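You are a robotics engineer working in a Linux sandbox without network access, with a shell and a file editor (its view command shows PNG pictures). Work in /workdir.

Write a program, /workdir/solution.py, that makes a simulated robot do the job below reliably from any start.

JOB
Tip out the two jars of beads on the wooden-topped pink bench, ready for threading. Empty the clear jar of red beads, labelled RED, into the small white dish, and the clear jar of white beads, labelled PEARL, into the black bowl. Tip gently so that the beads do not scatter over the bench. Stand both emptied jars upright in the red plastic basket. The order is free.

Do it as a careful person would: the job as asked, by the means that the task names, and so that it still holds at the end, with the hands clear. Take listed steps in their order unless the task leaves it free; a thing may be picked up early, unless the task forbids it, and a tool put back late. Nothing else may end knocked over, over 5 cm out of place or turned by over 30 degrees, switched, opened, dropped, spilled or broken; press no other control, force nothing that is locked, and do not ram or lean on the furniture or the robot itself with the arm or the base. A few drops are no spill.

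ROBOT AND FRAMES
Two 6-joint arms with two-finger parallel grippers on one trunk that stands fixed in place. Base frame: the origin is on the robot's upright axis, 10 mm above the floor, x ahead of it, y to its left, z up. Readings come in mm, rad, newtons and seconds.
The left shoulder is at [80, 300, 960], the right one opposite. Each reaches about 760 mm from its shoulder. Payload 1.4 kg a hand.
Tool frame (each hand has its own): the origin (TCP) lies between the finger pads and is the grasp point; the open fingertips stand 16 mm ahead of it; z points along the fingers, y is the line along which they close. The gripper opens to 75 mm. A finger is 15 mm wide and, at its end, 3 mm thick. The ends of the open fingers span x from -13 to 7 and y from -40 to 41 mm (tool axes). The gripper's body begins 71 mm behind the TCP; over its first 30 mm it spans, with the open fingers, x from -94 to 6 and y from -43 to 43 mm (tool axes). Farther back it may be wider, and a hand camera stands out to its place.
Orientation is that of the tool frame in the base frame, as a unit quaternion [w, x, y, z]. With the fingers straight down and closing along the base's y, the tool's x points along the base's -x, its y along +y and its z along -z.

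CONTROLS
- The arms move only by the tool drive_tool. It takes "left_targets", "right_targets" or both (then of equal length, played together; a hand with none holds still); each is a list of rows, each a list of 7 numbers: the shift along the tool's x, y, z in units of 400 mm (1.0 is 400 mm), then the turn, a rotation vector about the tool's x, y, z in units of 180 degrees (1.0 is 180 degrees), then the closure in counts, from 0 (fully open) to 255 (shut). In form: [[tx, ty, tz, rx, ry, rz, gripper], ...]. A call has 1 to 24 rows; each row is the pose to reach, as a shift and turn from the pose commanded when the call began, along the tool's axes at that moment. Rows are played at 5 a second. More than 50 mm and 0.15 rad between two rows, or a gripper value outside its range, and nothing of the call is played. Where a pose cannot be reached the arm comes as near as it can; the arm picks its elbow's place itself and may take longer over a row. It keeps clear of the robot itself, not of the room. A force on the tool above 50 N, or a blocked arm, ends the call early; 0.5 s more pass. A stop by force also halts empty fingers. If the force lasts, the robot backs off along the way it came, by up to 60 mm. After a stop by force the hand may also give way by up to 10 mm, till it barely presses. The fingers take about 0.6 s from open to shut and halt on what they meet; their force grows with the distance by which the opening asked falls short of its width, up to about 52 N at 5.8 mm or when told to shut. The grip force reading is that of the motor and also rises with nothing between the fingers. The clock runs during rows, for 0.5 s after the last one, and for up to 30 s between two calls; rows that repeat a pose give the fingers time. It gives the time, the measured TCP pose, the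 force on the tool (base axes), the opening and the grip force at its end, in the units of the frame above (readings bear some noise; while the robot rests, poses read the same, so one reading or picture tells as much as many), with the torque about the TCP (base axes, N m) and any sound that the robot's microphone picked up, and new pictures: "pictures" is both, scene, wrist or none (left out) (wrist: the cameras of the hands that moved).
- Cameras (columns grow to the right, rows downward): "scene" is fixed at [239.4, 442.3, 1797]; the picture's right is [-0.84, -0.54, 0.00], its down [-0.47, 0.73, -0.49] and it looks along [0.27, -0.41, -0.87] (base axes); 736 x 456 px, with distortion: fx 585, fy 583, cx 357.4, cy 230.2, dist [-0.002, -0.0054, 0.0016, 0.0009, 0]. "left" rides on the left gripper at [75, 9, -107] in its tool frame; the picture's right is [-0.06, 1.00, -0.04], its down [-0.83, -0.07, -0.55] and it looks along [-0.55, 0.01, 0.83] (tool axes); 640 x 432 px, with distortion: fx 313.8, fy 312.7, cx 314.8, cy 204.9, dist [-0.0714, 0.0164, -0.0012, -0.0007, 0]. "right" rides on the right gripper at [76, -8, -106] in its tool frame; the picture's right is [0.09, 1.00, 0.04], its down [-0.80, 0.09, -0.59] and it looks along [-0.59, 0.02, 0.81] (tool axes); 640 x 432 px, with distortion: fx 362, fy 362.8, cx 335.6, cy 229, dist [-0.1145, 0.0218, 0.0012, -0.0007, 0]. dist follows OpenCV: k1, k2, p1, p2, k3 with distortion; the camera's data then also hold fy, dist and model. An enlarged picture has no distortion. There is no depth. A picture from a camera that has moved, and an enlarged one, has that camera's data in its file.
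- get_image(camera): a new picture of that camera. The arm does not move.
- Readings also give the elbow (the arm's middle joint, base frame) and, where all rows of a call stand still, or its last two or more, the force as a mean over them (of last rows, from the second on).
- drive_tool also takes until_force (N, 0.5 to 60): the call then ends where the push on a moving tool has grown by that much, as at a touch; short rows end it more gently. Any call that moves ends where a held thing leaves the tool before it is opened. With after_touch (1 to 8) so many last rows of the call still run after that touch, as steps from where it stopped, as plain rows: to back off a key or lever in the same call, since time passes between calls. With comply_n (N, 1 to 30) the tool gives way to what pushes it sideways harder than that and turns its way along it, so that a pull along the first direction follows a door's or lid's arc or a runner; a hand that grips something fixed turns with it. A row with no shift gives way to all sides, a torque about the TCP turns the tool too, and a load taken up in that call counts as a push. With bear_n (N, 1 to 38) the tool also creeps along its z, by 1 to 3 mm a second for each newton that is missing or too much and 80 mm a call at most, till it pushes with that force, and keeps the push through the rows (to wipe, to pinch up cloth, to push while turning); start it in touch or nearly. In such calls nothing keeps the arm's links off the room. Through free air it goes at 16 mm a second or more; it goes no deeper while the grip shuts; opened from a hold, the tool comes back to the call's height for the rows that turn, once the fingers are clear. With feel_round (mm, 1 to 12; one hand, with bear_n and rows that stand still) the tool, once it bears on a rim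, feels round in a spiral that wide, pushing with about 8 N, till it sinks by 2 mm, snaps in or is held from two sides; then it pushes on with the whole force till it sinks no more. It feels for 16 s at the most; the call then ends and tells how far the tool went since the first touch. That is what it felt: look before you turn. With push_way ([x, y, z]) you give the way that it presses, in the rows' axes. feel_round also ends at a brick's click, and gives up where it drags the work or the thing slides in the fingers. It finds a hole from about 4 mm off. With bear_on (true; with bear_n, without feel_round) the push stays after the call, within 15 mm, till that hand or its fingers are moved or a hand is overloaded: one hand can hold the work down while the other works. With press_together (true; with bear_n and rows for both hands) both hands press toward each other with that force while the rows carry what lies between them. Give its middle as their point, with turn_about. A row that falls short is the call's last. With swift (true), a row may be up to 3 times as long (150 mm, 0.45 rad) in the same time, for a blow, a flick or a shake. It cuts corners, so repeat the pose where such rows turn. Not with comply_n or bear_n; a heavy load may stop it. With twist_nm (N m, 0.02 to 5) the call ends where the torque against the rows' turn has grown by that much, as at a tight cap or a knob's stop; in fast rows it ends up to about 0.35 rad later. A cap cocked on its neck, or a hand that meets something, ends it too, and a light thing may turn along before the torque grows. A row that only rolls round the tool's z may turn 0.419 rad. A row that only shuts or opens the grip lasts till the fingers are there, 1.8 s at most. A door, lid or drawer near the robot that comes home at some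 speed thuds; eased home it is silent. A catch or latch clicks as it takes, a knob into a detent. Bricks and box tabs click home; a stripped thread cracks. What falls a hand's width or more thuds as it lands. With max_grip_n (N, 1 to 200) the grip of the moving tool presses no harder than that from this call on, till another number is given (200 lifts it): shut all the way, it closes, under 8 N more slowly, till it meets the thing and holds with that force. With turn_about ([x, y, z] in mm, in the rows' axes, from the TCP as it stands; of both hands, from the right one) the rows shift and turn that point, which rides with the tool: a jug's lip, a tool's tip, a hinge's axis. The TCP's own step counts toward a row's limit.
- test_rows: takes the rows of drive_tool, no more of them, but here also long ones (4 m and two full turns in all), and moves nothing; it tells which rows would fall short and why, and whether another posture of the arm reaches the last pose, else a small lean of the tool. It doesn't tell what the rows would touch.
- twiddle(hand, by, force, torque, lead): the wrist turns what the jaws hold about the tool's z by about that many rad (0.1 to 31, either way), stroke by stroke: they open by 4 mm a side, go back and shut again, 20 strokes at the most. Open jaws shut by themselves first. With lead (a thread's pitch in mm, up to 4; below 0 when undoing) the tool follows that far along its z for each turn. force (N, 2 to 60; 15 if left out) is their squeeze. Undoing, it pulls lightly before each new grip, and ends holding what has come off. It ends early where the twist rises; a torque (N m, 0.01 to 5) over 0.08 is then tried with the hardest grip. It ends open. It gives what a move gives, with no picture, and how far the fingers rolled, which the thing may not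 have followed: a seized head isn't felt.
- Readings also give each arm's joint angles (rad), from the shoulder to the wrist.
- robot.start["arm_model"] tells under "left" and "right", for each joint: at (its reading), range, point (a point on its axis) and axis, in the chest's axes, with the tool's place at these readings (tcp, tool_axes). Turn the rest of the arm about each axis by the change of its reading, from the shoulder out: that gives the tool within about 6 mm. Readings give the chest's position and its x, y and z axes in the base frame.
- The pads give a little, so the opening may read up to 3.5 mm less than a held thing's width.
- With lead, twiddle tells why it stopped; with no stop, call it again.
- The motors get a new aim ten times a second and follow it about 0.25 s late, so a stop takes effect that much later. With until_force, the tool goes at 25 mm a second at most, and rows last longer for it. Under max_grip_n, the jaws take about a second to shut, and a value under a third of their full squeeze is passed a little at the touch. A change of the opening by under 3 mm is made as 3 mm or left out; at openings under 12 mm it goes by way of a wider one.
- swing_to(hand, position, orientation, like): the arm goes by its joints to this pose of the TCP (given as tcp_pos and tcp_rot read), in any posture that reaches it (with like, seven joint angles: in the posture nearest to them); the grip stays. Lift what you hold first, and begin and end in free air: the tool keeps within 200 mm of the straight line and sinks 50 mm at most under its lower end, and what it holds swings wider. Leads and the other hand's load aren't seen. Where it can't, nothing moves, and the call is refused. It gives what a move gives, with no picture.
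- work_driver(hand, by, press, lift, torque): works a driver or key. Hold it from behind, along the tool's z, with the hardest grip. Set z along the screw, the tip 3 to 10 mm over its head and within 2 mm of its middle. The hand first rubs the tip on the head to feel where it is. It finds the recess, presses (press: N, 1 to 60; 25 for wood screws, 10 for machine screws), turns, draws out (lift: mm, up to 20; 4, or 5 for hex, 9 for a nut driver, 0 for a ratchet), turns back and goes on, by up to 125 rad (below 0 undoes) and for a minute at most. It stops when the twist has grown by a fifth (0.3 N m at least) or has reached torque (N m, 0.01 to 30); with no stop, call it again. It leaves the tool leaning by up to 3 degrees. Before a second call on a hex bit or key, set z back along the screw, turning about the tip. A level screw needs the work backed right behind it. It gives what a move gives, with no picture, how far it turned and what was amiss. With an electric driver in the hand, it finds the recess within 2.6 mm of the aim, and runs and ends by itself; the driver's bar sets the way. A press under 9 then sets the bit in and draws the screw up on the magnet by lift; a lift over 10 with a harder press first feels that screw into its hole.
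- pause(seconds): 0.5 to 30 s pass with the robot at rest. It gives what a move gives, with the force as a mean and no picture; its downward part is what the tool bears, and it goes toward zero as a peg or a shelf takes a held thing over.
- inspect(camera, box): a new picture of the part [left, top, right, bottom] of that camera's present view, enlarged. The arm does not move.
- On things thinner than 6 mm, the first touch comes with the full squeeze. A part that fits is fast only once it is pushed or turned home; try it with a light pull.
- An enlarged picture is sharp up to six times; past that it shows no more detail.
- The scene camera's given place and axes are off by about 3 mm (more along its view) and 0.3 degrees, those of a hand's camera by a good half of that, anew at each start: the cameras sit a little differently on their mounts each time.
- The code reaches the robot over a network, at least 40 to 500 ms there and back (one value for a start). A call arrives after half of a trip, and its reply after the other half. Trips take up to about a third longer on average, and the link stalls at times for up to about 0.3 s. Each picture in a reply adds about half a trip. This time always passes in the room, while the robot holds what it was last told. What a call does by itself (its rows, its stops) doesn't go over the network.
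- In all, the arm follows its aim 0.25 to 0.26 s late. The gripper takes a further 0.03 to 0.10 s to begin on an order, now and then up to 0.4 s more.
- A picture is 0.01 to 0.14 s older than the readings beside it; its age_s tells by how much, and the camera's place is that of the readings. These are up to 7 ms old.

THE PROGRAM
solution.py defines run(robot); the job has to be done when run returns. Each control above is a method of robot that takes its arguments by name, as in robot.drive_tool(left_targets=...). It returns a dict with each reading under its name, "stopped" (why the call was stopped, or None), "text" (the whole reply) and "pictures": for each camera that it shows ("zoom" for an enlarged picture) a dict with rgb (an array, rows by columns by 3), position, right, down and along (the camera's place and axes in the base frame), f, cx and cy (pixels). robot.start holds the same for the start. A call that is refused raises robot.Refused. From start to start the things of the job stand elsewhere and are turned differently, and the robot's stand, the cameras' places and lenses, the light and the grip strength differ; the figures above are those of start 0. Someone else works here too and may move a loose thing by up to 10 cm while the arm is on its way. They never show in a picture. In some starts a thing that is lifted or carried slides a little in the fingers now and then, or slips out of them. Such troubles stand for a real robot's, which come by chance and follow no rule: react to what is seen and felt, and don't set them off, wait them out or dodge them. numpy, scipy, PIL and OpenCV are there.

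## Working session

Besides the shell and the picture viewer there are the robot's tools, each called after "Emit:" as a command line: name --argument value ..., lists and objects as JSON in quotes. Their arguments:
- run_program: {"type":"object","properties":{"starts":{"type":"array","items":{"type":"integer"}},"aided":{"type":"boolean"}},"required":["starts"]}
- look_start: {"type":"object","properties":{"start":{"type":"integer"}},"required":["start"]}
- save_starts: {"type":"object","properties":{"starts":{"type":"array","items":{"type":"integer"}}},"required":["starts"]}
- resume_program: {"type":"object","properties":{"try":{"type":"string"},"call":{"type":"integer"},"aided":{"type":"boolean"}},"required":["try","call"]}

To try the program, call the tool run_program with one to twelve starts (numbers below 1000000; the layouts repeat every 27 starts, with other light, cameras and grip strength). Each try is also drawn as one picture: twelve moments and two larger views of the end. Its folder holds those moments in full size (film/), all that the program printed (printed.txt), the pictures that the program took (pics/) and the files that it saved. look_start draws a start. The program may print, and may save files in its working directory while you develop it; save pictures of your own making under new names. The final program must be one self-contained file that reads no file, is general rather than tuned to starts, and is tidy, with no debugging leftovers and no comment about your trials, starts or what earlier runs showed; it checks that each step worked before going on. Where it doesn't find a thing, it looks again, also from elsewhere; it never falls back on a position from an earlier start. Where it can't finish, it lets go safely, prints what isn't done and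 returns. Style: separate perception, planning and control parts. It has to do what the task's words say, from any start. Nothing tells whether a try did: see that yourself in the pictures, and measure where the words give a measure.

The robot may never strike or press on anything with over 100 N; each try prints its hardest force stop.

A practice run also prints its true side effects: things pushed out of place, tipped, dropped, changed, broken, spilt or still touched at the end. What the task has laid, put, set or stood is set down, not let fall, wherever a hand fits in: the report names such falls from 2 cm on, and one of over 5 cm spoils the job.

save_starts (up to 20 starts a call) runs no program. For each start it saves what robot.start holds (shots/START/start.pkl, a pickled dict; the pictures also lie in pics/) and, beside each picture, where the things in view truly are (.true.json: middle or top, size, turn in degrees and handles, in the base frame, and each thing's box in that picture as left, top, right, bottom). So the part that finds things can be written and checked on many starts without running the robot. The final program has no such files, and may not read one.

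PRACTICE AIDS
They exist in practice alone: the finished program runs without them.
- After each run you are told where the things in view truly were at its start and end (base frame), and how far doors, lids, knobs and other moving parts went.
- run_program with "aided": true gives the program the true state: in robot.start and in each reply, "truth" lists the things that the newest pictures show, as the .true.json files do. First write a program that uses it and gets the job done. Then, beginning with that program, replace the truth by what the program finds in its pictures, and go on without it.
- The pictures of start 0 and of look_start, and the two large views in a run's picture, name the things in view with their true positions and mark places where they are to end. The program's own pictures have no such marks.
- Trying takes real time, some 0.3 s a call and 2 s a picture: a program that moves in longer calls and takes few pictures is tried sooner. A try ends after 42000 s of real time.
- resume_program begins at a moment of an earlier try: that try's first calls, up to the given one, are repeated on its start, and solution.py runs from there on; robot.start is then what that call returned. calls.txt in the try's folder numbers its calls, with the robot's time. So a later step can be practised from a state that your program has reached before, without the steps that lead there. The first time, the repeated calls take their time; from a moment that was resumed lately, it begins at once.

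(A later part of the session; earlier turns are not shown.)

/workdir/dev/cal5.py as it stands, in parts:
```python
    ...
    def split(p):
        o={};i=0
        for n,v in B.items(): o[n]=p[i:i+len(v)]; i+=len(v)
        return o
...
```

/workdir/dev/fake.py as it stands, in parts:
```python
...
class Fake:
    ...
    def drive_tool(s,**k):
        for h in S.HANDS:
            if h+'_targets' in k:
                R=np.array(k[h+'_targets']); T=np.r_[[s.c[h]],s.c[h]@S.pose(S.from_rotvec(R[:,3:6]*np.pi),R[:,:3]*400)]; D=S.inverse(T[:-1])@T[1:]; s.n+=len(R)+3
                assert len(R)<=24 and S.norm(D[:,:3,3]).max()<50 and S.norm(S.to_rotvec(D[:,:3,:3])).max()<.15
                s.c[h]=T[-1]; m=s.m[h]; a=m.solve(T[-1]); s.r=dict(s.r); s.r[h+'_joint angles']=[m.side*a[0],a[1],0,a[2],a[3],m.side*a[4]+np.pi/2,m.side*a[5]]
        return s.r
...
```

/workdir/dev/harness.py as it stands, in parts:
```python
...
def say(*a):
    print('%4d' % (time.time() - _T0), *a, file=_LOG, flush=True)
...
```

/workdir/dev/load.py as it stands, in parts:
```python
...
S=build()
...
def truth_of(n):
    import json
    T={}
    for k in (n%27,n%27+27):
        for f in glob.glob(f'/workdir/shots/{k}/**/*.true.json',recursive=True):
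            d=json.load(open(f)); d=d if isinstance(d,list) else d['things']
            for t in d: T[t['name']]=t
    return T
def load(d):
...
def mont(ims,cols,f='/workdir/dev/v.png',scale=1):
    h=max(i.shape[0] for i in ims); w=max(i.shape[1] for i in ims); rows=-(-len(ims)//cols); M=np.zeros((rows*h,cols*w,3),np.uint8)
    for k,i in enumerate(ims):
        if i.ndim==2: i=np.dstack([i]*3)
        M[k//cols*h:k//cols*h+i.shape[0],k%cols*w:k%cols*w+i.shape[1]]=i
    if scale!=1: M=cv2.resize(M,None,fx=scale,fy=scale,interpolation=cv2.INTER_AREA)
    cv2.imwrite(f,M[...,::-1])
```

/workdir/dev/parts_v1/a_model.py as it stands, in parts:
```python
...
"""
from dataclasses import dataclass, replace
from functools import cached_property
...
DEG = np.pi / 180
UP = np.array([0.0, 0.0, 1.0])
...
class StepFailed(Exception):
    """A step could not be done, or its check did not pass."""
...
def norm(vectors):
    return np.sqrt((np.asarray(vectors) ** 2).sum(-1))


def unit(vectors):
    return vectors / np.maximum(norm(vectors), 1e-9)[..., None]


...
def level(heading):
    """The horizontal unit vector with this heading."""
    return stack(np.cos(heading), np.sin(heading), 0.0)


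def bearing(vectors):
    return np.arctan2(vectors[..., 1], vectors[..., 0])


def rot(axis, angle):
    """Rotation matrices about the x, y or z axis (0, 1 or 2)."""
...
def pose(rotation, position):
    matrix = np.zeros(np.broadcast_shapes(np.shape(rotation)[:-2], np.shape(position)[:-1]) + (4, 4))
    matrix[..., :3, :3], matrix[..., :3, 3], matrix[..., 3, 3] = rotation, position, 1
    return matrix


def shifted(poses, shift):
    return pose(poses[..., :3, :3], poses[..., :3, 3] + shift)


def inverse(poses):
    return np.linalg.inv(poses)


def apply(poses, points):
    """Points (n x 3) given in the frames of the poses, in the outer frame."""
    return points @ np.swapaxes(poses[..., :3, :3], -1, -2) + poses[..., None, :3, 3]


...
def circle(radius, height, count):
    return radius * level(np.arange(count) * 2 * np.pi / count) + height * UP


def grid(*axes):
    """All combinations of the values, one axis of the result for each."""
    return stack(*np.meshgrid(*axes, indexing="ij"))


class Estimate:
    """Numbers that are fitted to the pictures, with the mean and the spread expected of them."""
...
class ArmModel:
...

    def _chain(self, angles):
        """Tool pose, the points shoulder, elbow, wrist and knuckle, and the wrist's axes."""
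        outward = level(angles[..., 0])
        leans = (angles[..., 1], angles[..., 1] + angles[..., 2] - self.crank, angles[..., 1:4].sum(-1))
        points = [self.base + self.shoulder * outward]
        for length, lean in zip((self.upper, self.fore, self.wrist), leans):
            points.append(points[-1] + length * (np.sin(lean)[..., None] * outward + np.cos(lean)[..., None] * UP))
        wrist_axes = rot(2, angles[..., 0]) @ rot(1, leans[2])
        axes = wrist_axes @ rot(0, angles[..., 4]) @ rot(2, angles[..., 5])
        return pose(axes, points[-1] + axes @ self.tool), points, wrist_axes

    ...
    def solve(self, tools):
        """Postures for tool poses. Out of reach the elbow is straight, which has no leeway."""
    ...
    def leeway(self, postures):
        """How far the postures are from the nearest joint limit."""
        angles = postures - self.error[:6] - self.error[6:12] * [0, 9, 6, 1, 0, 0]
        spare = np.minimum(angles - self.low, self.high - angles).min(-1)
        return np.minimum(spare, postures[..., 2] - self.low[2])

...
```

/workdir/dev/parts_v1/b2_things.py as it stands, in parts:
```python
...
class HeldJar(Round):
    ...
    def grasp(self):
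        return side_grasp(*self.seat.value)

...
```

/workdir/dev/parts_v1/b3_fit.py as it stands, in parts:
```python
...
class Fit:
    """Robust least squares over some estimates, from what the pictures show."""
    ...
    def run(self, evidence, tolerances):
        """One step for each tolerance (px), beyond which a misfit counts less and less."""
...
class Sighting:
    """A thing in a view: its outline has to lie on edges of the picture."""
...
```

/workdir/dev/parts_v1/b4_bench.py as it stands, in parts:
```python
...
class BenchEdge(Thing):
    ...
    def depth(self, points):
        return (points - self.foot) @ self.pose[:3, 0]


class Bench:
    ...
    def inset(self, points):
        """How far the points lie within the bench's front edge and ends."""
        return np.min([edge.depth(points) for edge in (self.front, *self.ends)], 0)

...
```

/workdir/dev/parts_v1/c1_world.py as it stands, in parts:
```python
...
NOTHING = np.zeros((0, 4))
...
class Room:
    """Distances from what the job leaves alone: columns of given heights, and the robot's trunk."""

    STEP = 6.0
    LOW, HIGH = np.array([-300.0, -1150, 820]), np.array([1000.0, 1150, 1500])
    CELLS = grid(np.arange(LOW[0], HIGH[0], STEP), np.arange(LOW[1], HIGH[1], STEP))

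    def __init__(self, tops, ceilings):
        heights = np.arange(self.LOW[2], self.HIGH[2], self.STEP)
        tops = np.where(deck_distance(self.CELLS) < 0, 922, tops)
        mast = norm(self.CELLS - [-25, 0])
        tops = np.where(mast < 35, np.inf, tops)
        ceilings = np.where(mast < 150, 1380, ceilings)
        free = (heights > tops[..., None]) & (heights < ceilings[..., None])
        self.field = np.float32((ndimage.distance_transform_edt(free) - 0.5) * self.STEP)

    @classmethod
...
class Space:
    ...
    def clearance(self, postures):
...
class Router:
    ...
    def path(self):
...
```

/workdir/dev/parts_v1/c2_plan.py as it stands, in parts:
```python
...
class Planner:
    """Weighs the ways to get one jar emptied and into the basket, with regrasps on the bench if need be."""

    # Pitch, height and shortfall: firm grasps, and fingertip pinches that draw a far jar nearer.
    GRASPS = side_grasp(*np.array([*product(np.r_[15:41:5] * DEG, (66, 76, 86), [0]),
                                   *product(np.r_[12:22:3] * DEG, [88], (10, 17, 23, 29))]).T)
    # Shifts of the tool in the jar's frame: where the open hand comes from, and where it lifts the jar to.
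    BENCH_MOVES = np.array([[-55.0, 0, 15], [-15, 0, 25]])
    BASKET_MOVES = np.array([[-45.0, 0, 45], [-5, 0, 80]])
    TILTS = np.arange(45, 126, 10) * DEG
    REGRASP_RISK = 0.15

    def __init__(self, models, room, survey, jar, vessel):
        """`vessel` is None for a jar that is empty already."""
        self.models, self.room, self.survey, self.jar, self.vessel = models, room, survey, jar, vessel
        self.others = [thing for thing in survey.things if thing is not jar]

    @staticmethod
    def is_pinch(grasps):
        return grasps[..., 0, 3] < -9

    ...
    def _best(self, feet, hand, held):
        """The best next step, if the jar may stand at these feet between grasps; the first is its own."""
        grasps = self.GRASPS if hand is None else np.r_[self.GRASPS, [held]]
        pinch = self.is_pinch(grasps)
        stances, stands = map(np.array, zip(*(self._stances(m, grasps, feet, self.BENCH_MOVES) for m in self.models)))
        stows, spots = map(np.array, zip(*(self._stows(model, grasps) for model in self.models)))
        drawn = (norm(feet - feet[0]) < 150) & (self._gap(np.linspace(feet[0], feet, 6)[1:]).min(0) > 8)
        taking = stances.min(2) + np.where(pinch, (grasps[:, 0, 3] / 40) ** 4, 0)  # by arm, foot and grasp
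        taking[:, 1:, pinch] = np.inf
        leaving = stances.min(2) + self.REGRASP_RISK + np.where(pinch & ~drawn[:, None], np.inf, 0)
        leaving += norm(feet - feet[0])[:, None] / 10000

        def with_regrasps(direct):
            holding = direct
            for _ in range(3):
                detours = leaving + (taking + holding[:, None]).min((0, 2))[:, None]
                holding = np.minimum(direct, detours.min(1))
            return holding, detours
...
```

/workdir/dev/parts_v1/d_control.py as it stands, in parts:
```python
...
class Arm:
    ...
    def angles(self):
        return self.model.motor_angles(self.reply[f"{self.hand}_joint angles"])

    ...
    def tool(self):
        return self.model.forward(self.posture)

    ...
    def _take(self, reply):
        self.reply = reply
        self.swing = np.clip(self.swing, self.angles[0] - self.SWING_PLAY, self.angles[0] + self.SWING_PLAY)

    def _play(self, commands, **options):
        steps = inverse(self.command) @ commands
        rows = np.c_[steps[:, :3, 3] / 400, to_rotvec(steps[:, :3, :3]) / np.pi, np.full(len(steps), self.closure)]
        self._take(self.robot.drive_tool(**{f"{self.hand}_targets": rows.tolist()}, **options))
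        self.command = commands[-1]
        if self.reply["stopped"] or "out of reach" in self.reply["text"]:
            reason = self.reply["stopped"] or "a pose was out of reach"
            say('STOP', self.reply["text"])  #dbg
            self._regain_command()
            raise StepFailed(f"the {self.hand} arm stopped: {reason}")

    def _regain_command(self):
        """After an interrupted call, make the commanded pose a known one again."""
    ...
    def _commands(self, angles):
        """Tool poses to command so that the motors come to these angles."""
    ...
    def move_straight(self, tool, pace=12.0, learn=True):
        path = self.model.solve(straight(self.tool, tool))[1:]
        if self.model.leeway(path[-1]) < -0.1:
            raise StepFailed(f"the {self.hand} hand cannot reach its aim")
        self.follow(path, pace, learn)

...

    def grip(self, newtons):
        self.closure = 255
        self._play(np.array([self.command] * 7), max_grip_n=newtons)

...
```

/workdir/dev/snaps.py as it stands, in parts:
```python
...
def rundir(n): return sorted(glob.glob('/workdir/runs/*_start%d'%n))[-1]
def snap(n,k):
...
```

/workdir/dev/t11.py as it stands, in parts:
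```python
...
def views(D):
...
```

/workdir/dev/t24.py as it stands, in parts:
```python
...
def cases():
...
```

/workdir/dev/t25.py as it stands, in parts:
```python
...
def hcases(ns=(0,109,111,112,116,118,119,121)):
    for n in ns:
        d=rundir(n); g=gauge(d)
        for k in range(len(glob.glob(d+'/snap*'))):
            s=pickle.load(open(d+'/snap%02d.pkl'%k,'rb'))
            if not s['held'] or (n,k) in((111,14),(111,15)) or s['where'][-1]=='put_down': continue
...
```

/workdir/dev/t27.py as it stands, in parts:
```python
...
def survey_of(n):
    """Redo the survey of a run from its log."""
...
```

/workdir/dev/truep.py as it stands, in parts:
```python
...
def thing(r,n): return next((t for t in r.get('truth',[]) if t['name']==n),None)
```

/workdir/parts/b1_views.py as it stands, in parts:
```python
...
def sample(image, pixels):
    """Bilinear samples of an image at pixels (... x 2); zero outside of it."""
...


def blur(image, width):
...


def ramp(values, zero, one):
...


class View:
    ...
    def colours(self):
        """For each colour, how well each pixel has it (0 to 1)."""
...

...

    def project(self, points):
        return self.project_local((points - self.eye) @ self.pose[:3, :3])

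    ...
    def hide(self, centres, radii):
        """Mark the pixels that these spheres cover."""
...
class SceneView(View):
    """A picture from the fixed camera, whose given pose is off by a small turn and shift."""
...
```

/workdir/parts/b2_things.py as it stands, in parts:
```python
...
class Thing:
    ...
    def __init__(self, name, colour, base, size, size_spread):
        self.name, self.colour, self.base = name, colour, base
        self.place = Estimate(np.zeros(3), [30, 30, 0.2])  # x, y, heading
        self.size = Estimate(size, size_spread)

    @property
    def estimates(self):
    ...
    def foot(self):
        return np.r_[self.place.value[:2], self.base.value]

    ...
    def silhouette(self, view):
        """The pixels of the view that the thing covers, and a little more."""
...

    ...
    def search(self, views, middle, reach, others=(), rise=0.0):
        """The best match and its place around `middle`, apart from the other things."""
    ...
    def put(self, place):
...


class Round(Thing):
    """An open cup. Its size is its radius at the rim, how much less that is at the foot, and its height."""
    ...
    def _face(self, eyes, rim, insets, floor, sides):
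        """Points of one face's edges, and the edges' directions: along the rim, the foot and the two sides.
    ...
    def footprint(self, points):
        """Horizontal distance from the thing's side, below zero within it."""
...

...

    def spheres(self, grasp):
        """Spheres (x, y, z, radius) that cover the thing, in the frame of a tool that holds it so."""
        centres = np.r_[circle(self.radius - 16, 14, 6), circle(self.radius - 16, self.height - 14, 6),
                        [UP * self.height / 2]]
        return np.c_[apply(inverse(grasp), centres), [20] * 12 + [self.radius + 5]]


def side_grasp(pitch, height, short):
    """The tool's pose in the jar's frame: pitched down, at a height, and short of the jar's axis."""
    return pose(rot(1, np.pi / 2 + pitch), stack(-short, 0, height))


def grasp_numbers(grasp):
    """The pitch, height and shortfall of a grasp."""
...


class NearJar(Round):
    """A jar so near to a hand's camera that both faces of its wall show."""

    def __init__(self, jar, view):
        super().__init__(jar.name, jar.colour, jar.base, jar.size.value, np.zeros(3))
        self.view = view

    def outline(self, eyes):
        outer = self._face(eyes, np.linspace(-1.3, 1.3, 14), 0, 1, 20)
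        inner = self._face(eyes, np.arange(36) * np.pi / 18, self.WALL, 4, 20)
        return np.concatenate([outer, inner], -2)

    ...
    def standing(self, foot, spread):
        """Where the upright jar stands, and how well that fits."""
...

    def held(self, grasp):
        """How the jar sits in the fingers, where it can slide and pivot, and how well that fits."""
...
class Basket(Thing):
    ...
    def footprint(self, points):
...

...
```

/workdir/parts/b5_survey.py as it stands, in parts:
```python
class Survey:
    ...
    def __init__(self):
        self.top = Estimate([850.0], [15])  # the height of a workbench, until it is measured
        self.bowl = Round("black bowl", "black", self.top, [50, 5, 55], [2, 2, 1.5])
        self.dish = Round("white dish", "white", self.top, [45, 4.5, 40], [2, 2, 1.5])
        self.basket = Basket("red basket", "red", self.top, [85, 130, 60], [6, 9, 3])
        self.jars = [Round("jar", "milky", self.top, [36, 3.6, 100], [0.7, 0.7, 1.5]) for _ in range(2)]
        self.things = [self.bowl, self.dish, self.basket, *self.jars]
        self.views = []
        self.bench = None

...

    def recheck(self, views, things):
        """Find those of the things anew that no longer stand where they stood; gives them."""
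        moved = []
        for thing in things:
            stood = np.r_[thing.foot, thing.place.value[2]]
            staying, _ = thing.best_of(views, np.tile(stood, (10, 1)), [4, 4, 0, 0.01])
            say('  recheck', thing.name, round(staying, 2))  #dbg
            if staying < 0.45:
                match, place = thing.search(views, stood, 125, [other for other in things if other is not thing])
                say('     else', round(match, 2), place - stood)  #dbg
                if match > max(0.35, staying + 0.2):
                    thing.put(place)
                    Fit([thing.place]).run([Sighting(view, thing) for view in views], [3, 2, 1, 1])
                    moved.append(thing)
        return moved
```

```bash
cd /workdir && python3 - <<'E'
s=open('parts/b2_things.py').read()
a=s.index('    def spheres(self, grasp):'); b=s.index('def side_grasp')
sph=s[a:b]
s=s[:a].rstrip()+'''


class Jar(Round):
    """A clear cup, whose floor shows through its wall."""

    FLOOR = 4.0

    def outline(self, eyes):
        return self._face(eyes, np.arange(32) * np.pi / 16, self.WALL / 3, self.FLOOR, 10)

'''+sph.replace('cover the thing','cover the jar')+s[b:]
s=s.replace('class NearJar(Round)','class NearJar(Jar)').replace('self.WALL, 4, 20)','self.WALL, self.FLOOR, 20)')
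open('parts/b2_things.py','w').write(s)
s=open('parts/b5_survey.py').read()
s=s.replace('[Round("jar"','[Jar("jar"').replace('[50, 5, 55]','[49, 5.5, 55]').replace('[45, 4.5, 40]','[45, 5.5, 40]')
open('parts/b5_survey.py','w').write(s)
E
cd dev; cat > t29.py <<'E'
from snaps import *
def ref_of(n):
    st,T,P=pickle.load(open('/workdir/dev/sv_%d.pkl'%n,'rb')); return [p for c,p in P if c=='scene'][0]
ims=[]
for a in sys.argv[1:]:
    n,k=map(int,a.split(':')); o=snap(n,k); v=o.views[0]; r=S.SceneView(ref_of(n),v.error)
    if o.held:
        sp=o.held.spheres(o.grasp); v.hide(S.apply(o.views[1].tool,sp[:,:3]),sp[:,3]+6)
    im=v.rgb.copy(); cs,_=cv2.findContours(np.uint8(v.clear),cv2.RETR_LIST,cv2.CHAIN_APPROX_NONE); cv2.drawContours(im,cs,-1,(0,255,0),1)
    w0,w1=r.colours['wood'],v.colours['wood']; ch=S.norm((v.tint-r.tint)[...,:2])
    im2=np.uint8(np.dstack([np.clip(w1-w0,0,1)*255,S.ramp(ch,.0,.3)*255,np.clip(w0-w1,0,1)*255])*v.clear[...,None])
    c=v.project(o.survey.middle).astype(int); x=np.clip(c[0]-190,0,736-380); y=np.clip(c[1]-170,0,456-340)
    ims+=[im[y:y+340,x:x+380],im2[y:y+340,x:x+380]]
mont(ims,4)
E
python3 t29.py 0:5 109:9 111:1 118:21 119:28 121:23
```

```text
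(no output)
```

View /workdir/dev/v.png

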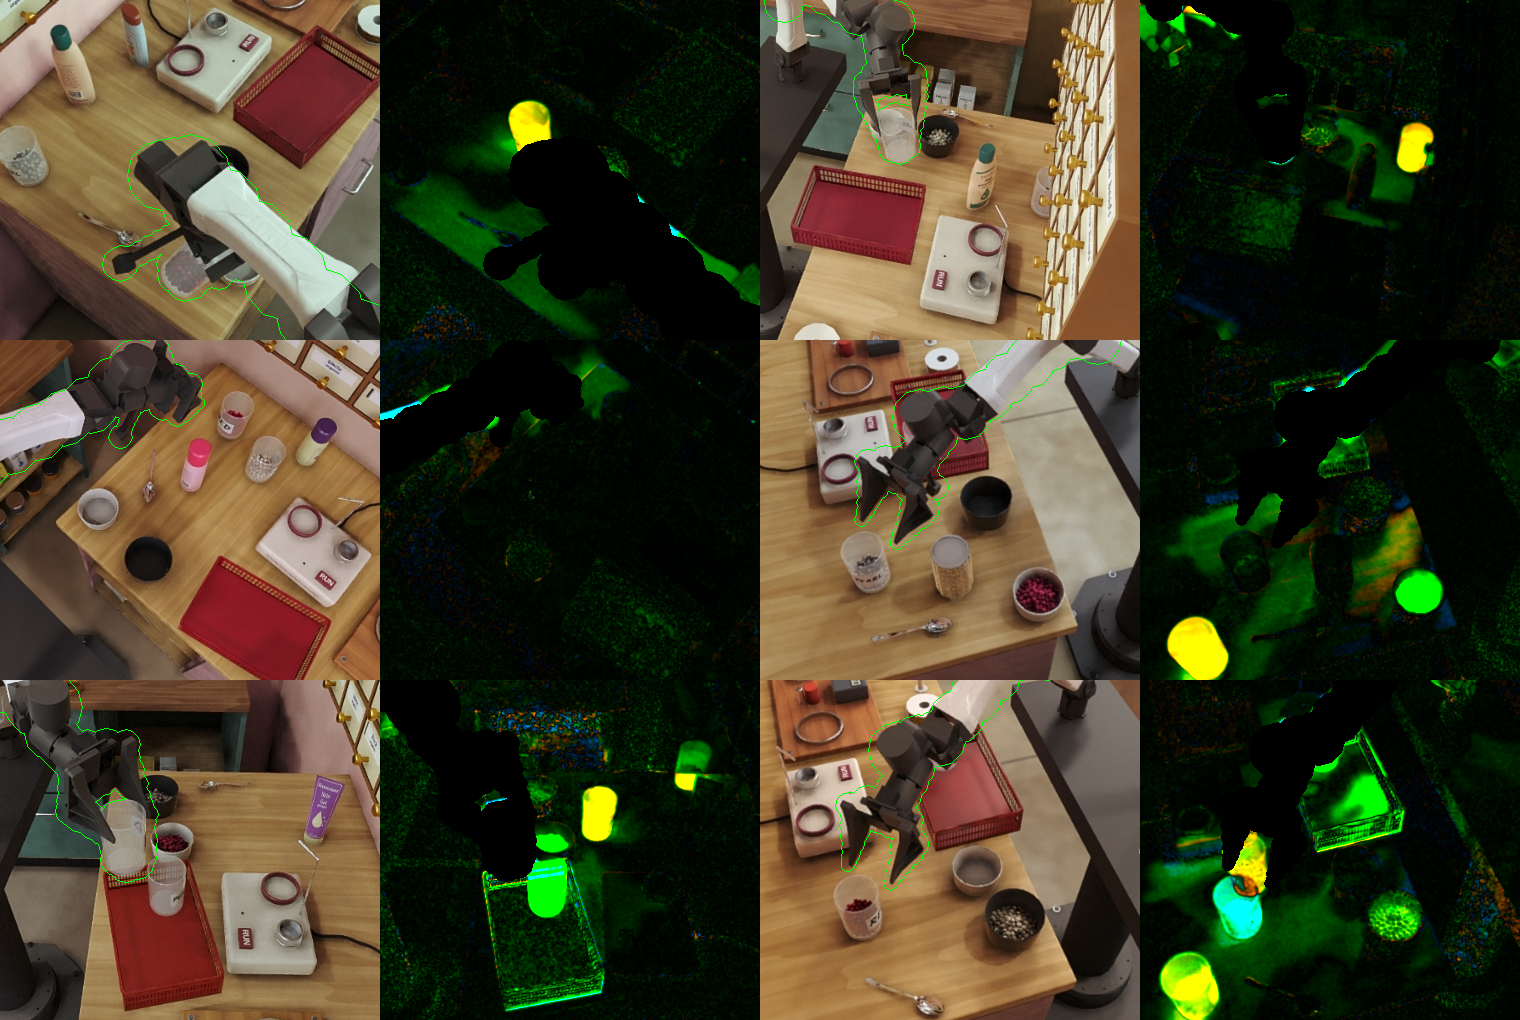

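```bash
cd /workdir
cd dev && python3 - <<'E'
from load import *
R=[]
for n in range(27):
    T=truth_of(n)
    r=lambda k:min(np.hypot(T[k]['centre'][0]-60,T[k]['centre'][1]-y) for y in(300,-300)) if k in T else 0
    R.append((n,*[round(r(k)) for k in('red bead jar','pearl bead jar')]))
print(sorted(R,key=lambda x:-max(x[1:])))
E
```

```text
[(21, 684, 773), (24, 772, 686), (9, 606, 769), (10, 769, 714), (20, 765, 681), (0, 652, 761), (11, 761, 585), (26, 760, 610), (19, 757, 675), (1, 749, 673), (14, 698, 748), (2, 747, 697), (23, 747, 718), (16, 745, 710), (22, 742, 535), (3, 736, 722), (17, 608, 736), (4, 503, 735), (25, 735, 657), (12, 639, 722), (6, 640, 718), (7, 714, 649), (18, 714, 571), (8, 709, 696), (5, 600, 699), (15, 684, 594), (13, 666, 600)]
```

```bash
cd /workdir && python3 - <<'E'
def edit(f,*pairs):
    s=open('parts/'+f).read()
    for a,b in pairs:
        assert s.count(a)==1,(f,a)
        s=s.replace(a,b)
    open('parts/'+f,'w').write(s)
edit('a_model.py',('dataclass, replace','dataclass'),
('''        """How far the postures are from the nearest joint limit."""''','''        """How far the postures are from the nearest joint limit, or from having the wrist over the arm's base."""'''),
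('''        return np.minimum(spare, postures[..., 2] - self.low[2])''','''        out = self.shoulder + sum(length * np.sin(lean) for length, lean in self._links(postures))
        return np.min([spare, postures[..., 2] - self.low[2], (out - 35) / 200], 0)'''),
('''    def _chain(self, angles):''','''    def _links(self, angles):
        """Length and lean from the upright of the upper arm, the forearm and the wrist."""
        return ((self.upper, angles[..., 1]), (self.fore, angles[..., 1] + angles[..., 2] - self.crank),
                (self.wrist, angles[..., 1:4].sum(-1)))

    def _chain(self, angles):'''),
('''        leans = (angles[..., 1], angles[..., 1] + angles[..., 2] - self.crank, angles[..., 1:4].sum(-1))
''',''),
('in zip((self.upper, self.fore, self.wrist), leans):','in self._links(angles):'),
('rot(1, leans[2])','rot(1, angles[..., 1:4].sum(-1))'))
edit('c1_world.py',
('''        free = (heights > tops[..., None]) & (heights < ceilings[..., None])
        self.field = np.float32((ndimage.distance_transform_edt(free) - 0.5) * self.STEP)
''','''        layers = np.array([cv2.distanceTransform(np.uint8((tops < height) & (height < ceilings)), cv2.DIST_L2, 0) ** 2
                           for height in heights])
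        squares = np.minimum(layers, self.RANGE ** 2)
        for gap in range(1, self.RANGE):
            np.minimum(squares[gap:], layers[:-gap] + gap ** 2, out=squares[gap:])
            np.minimum(squares[:-gap], layers[gap:] + gap ** 2, out=squares[:-gap])
        self.field = np.moveaxis((np.sqrt(squares) - 0.5) * self.STEP, 0, 2)
'''),('    STEP = 6.0\n','    STEP, RANGE = 6.0, 20  # the size of a cell, and the most cells over which distances are told\n'))
s=open('parts/c1_world.py').read()
s=s.rstrip()+'''


def plan_standby(space, grasp, eye, spot):
    """A posture that holds a jar upright over the trunk, well out of the line from the eye to the spot."""
    model = space.model
    headings = np.arange(-1.6, 1.7, 0.2)
    tools = pose(rot(2, headings) @ grasp[:3, :3], model.origin + 300 * level(headings) + 170 * UP)
    postures = model.solve(tools)
    aside = norm(np.cross(model.spheres(postures, NOTHING)[0] - eye, unit(spot - eye))).min(1)
    return postures[np.argmax(np.minimum(aside, 220) - 20 * np.abs(headings) - 1e3 * (space.clearance(postures) < 30))]
'''
open('parts/c1_world.py','w').write(s)
edit('c2_plan.py',('*product(np.r_[12:22:3] * DEG, [88], (10, 17, 23, 29))]','*product(np.r_[9:22:3] * DEG, [92], (12, 18, 24, 29, 34))]'),
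('(66, 76, 86), [0])','(68, 78, 88), [0])'),
('REGRASP_RISK = 0.15','REGRASP_RISK = 0.3'),
('(grasps[:, 0, 3] / 40) ** 4','(grasps[:, 0, 3] / 33) ** 8'),
('np.where(pinch & ~drawn[:, None], np.inf, 0)','(pinch & ~drawn[:, None])'),
('return grasps[..., 0, 3] < -9','return grasps[..., 0, 3] < -11'))
edit('d_control.py',
('''        self._take(self.robot.drive_tool(**{f"{self.hand}_targets": rows.tolist()}, **options))
''','''        try:
            self._take(self.robot.drive_tool(**{f"{self.hand}_targets": rows.tolist()}, **options))
        except self.robot.Refused as refusal:
            self._regain_command()
            raise StepFailed(f"the {self.hand} arm refused a move: {refusal}") from refusal
'''),
('''    def grip(self, newtons):''','''    def lower(self, tool, extra=16.0):
        """Lower the tool until what it holds stands on something, at most `extra` mm beyond the pose."""
        heights = [np.inf, np.inf]
        for height in np.arange(12, -extra - 1, -4):
            self.move_straight(shifted(tool, height * UP), 6, learn=False)
            heights.append(self.tool[2, 3])
            if heights[-3] - heights[-1] < 3:
                break
        say('  lower', np.round(heights[2:] - tool[2, 3], 1))  #dbg
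        self.load, self.drag, self.trim = 0.0, np.zeros(6), np.zeros(6)
        self._play(self._commands(np.array([self.angles] * 2)))

    def grip(self, newtons):'''))
E
cd dev; cat > t30.py <<'E'
from t24 import *
A=[];B=[]
for n,k,v,true,nv in cases():
    j=S.Jar('j','milky',S.Estimate([true[2]],[0]),[36,3.6,100],[0,0,0]); N=S.NearJar(j,v); R=S.rot(2,S.bearing(v.tool[:3,2]))
    x,s=N.standing(true,6); A.append(np.r_[(x-true)@R,s,nv])
    B.append([N.standing(true+R@d,6)[1] for d in ([0,50,0],[0,-75,0],[80,0,0],[0,100,0])]+[N.standing(true+R@[10,15,0],6)[1]])
A=np.array(A);B=np.array(B)
for a in(2,1): print(A[A[:,4]==a].mean(0),A[A[:,4]==a].std(0))
print(np.sort(A[:,3])[:12]); print(np.percentile(B,[10,50,90,100],axis=0))
E
python3 t30.py; cat > t31.py <<'E'
from t25 import *
E=[];ids=[];F=[];pk=None
for n,k,v,G,c,tilt in hcases():
    if pk is None or not np.allclose(pk,G): g=G
    pk=G; j=S.Jar('j','milky',None,[36,3.6,100],[0,0,0]); g2,s=S.NearJar(j,v).held(g); F.append((S.grasp_numbers(g2)-S.grasp_numbers(g))/[D,1,1]); g=g2
    P=v.tool@S.inverse(g); E.append(np.r_[(c-P[:3,3]-50*P[:3,2])@P[:3,:3],tilt-np.arccos(P[2,2])/D,s]); ids.append((n,k))
E=np.array(E); m=np.median(E,0); bad=np.flatnonzero((abs(E-m)[:,[0,2,3]]>[8,8,4]).any(1))
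print(len(E),m,E.std(0),[('%d:%d'%ids[i],*E[i,[0,2,3]].round().astype(int).tolist(),round(float(E[i,4]),2)) for i in bad]); print(np.sort(E[:,4])[:12]); print(np.percentile(np.abs(F),[50,90],axis=0))
E
time python3 t31.py
```

```text
[-0.51 -0.34 -4.48  0.31  2.  ] [1.34 2.45 3.22 0.07 0.  ]
[-1.16 -0.31 -3.51  0.27  1.  ] [3.94 3.09 4.07 0.04 0.  ]
[0.19 0.2  0.21 0.21 0.21 0.22 0.22 0.23 0.24 0.25 0.25 0.25]
[[0.03 0.05 0.1  0.01 0.13]
 [0.07 0.11 0.13 0.02 0.23]
 [0.13 0.18 0.18 0.11 0.32]
 [0.16 0.23 0.35 0.19 0.36]]
143 [-0.59  0.08  0.32 -0.17  0.32] [2.55 1.8  3.1  0.91 0.05] [('118:29', -1, 9, 1, 0.27), ('118:33', -9, -2, -2, 0.36), ('121:16', 1, 10, -1, 0.32), ('121:17', 1, 9, -1, 0.32)]
[0.19 0.22 0.23 0.24 0.24 0.24 0.24 0.24 0.24 0.24 0.25 0.25]
[[0.59 0.66 0.89]
 [1.95 3.45 3.51]]
real	0m25.188s
user	0m24.466s
sys	0m1.276s
```

```bash
cd /workdir && python3 - <<'E'
def edit(f,*pairs):
    s=open('parts/'+f).read()
    for a,b in pairs:
        assert s.count(a)==1,(f,a)
        s=s.replace(a,b)
    open('parts/'+f,'w').write(s)
open('dev/ed.py','w').write('''def edit(f,*pairs):
    s=open('/workdir/parts/'+f).read()
    for a,b in pairs:
        assert s.count(a)==1,(f,s.count(a),a)
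        s=s.replace(a,b)
    open('/workdir/parts/'+f,'w').write(s)
def between(f,a,b,new):
    s=open('/workdir/parts/'+f).read(); i=s.index(a); j=s.index(b,i) if b else len(s)
    open('/workdir/parts/'+f,'w').write(s[:i]+new+s[j:])
''')
import sys; sys.path.insert(0,'dev')
from ed import *
edit('b2_things.py',('''        self.size = Estimate(size, size_spread)
''','''        self.size = Estimate(size, size_spread)
        self.raised = 0.0
'''),('return np.r_[self.place.value[:2], self.base.value]','return np.r_[self.place.value[:2], self.base.value + self.raised]'))
edit('b1_views.py',('''    def project(self, points):''','''    def speckle(self, points):
        """The share of the points at which the picture is mottled, as a heap of beads is; None if few show."""
        pixels = self.project(points)
        pixels = pixels[sample(self.clear, pixels) > 0.99]
        if len(pixels) < len(points) / 5:
            return None
        width = self.focus[0] * 1.2 / norm(points.mean(0) - self.eye)
        lightness = blur(self.tint[..., 2], width)
        across, down = (cv2.Sobel(lightness, -1, *order) * width / 8 for order in ((1, 0), (0, 1)))
        a, b, c = (sample(blur(product_, 2 * width), pixels) for product_ in (across ** 2, across * down, down ** 2))
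        return np.median(np.sqrt(np.abs(a + c - np.hypot(a - c, 2 * b))))

    def project(self, points):'''))
between('b5_survey.py','    def recheck(',None,'''    def find_again(self, thing, views, reach, others):
        """Look for a thing within the reach of where it was last; tells whether it was found."""
        others = [other for other in others if other is not thing and {type(thing), type(other)} != {Jar, Basket}]
        match, place = thing.search(views, thing.foot, reach, others)
        say('  again', thing.name, round(match, 2), place[:2] - thing.foot[:2])  #dbg
        if match < 0.3:
            return False
        contents = {jar: inverse(thing.pose) @ jar.pose for jar in self.jars
                    if thing is self.basket and self.in_basket(jar)}
        place[3] -= np.pi * round((place[3] - thing.place.value[2]) / np.pi)
        self.stand(thing, place)
        Fit([thing.place]).run([Sighting(view, thing) for view in views], [3, 2, 1.5, 1, 1])
        for jar, seat in contents.items():
            self.stand(jar, thing.pose @ seat[:, 3] * [1, 1, 1, 0])
        return True

    def stand(self, thing, place):
        thing.put(place)
        thing.raised = self.basket.FLOOR if thing in self.jars and self.in_basket(thing) else 0.0

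    def in_basket(self, jar):
        return self.basket.footprint(jar.foot) < -jar.radius / 2


class Watch:
    """Notices from the scene camera that something has left its place: bare wood shows where it stood."""

    def __init__(self, view, survey):
        self.view = view
        bench, cells = survey.bench, survey.bench.cells
        near = np.min([thing.footprint(cells) for thing in survey.things], 0) < 200
        pixels = view.project(cells[near & (bench.inset(cells) > 10) & (bench.back.depth(cells) > 10)])
        watched = cv2.fillPoly(np.zeros_like(view.clear), [cv2.convexHull(np.int32(pixels))], 1)
        watched *= cv2.erode(view.clear, np.ones((25, 25)))
        self.wood = np.median(view.tint[watched * view.colours["wood"] > 0.5], 0)
        self.covered = watched * norm((view.tint - self.wood)[..., :2]) > 0.22

    def forget(self, thing):
        self.covered &= cv2.dilate(thing.silhouette(self.view), np.ones((9, 9))) == 0

    def bared(self, view):
        """The pixels that have become bare wood."""
        bare = (norm((view.tint - self.wood)[..., :2]) < 0.13) & (norm((view.tint - self.view.tint)[..., :2]) > 0.2)
        return ndimage.binary_opening(bare & self.covered & (view.clear > 0), np.ones((3, 3)))
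''')
E
cd dev; cat > t32.py <<'E'
from t27 import *
S.say=lambda *a:0
for n in map(int,sys.argv[1:]):
    sv=survey_of(n).survey; W=S.Watch(sv.views[0],sv); d=rundir(n); out=[]; sp=[]; w=None
    for k in range(len(glob.glob(d+'/snap*'))):
        o=snap(n,k)
        if o.held:
            W.forget(o.held)
            if 'pour' in o.where[1:] and 'travel' not in o.where:
                v=o.views[1]; g,_=S.NearJar(sv.jars[0],v).held(o.grasp); P=v.tool@S.inverse(g)
                a=S.grid(np.linspace(2.3,4,7),np.linspace(6,40,8)).reshape(-1,2); ves=o.survey.dish if 'RED' in o.held.name else o.survey.bowl
                x=v.speckle(S.apply(P,30*S.level(a[:,0])+a[:,1:]*S.UP)); y=v.speckle(ves.foot+np.r_[S.circle(12,20,8),S.circle(26,20,16)])
                sp.append('%s/%s'%tuple('-' if z is None else '%.0f'%(z*1000) for z in(x,y)))
        if len(o.views)==2: out.append(int(W.bared(o.views[0]).sum()))
    f=lambda v:[round(1000*float(v.speckle(t.foot+np.r_[S.circle(8,t.height-10,6),S.circle(18,t.height-10,10)]) or -1)) for t in(sv.dish,sv.bowl)]
    print(n,out,*sp,f(sv.views[0]),f(o.views[0]))
E
python3 t32.py 0 109 111 112 116 118 119 121
```

```text
0 [0, 0, 0, 0, 0, 0, 0, 0, 0, 0, 0, 0, 0, 0, 0, 0, 0, 0, 0, 0] 15/5 10/3 9/21 7/4 36/13 24/3 6/50 6/10 [4, 9] [100, 75]
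109 [0, 0, 0, 0, 0, 0, 0, 0, 0, 0, 0, 0, 0, 0, 0, 0, 0, 0, 20, 83, 0, 41, 0, 76, 39, 51, 93, 94] 36/18 25/3 8/22 6/14 10/29 12/8 10/27 9/32 [6, 9] [42, 33]
111 [0, 0, 0, 0, 0, 0, 0, 0, 0, 0, 0, 56, 35, 210, 0, 27, 0, 174, 257, 0, 216, 173, 613] 63/35 60/27 60/7 68/8 61/34 34/4 31/2 10/90 7/8 [5, 4] [57, 55]
112 [0, 0, 0, 0, 0, 0, 0, 0, 0, 0, 0, 0, 0, 0, 0, 0, 0, 0, 0, 9, 21] 16/22 14/4 11/10 6/14 38/7 22/5 6/129 6/8 [5, 15] [74, 69]
116 [0, 0, 0, 0, 0, 0, 0, 0, 0, 0, 0, 0, 0, 0, 0, 0, 0, 0, 0, 0] 15/12 9/5 6/13 7/5 31/15 28/5 9/33 6/23 [7, 8] [91, 76]
118 [0, 0, 0, 0, 0, 0, 0, 0, 0, 0, 0, 0, 0, 0, 0, 0, 0, 0, 0, 0, 0, 0, 0, 0, 0, 0, 0, 60] 9/8 7/3 5/17 5/7 37/13 30/3 8/13 6/3 [5, 11] [67, 68]
119 [0, 0, 0, 0, 0, 0, 0, 0, 0, 0, 0, 0, 0, 0, 0, 0, 0, 0, 0, 0, 0, 0, 0, 0] 44/11 28/4 7/21 6/8 16/19 11/6 6/10 10/81 [9, 10] [53, 64]
121 [0, 0, 0, 0, 0, 0, 0, 0, 0, 0, 0, 0, 0, 9, 0, 0, 0, 0, 0, 0, 0, 0, 0, 0, 0, 0] 35/4 30/3 12/153 7/8 12/19 11/4 8/21 6/35 [6, 8] [84, 72]
```

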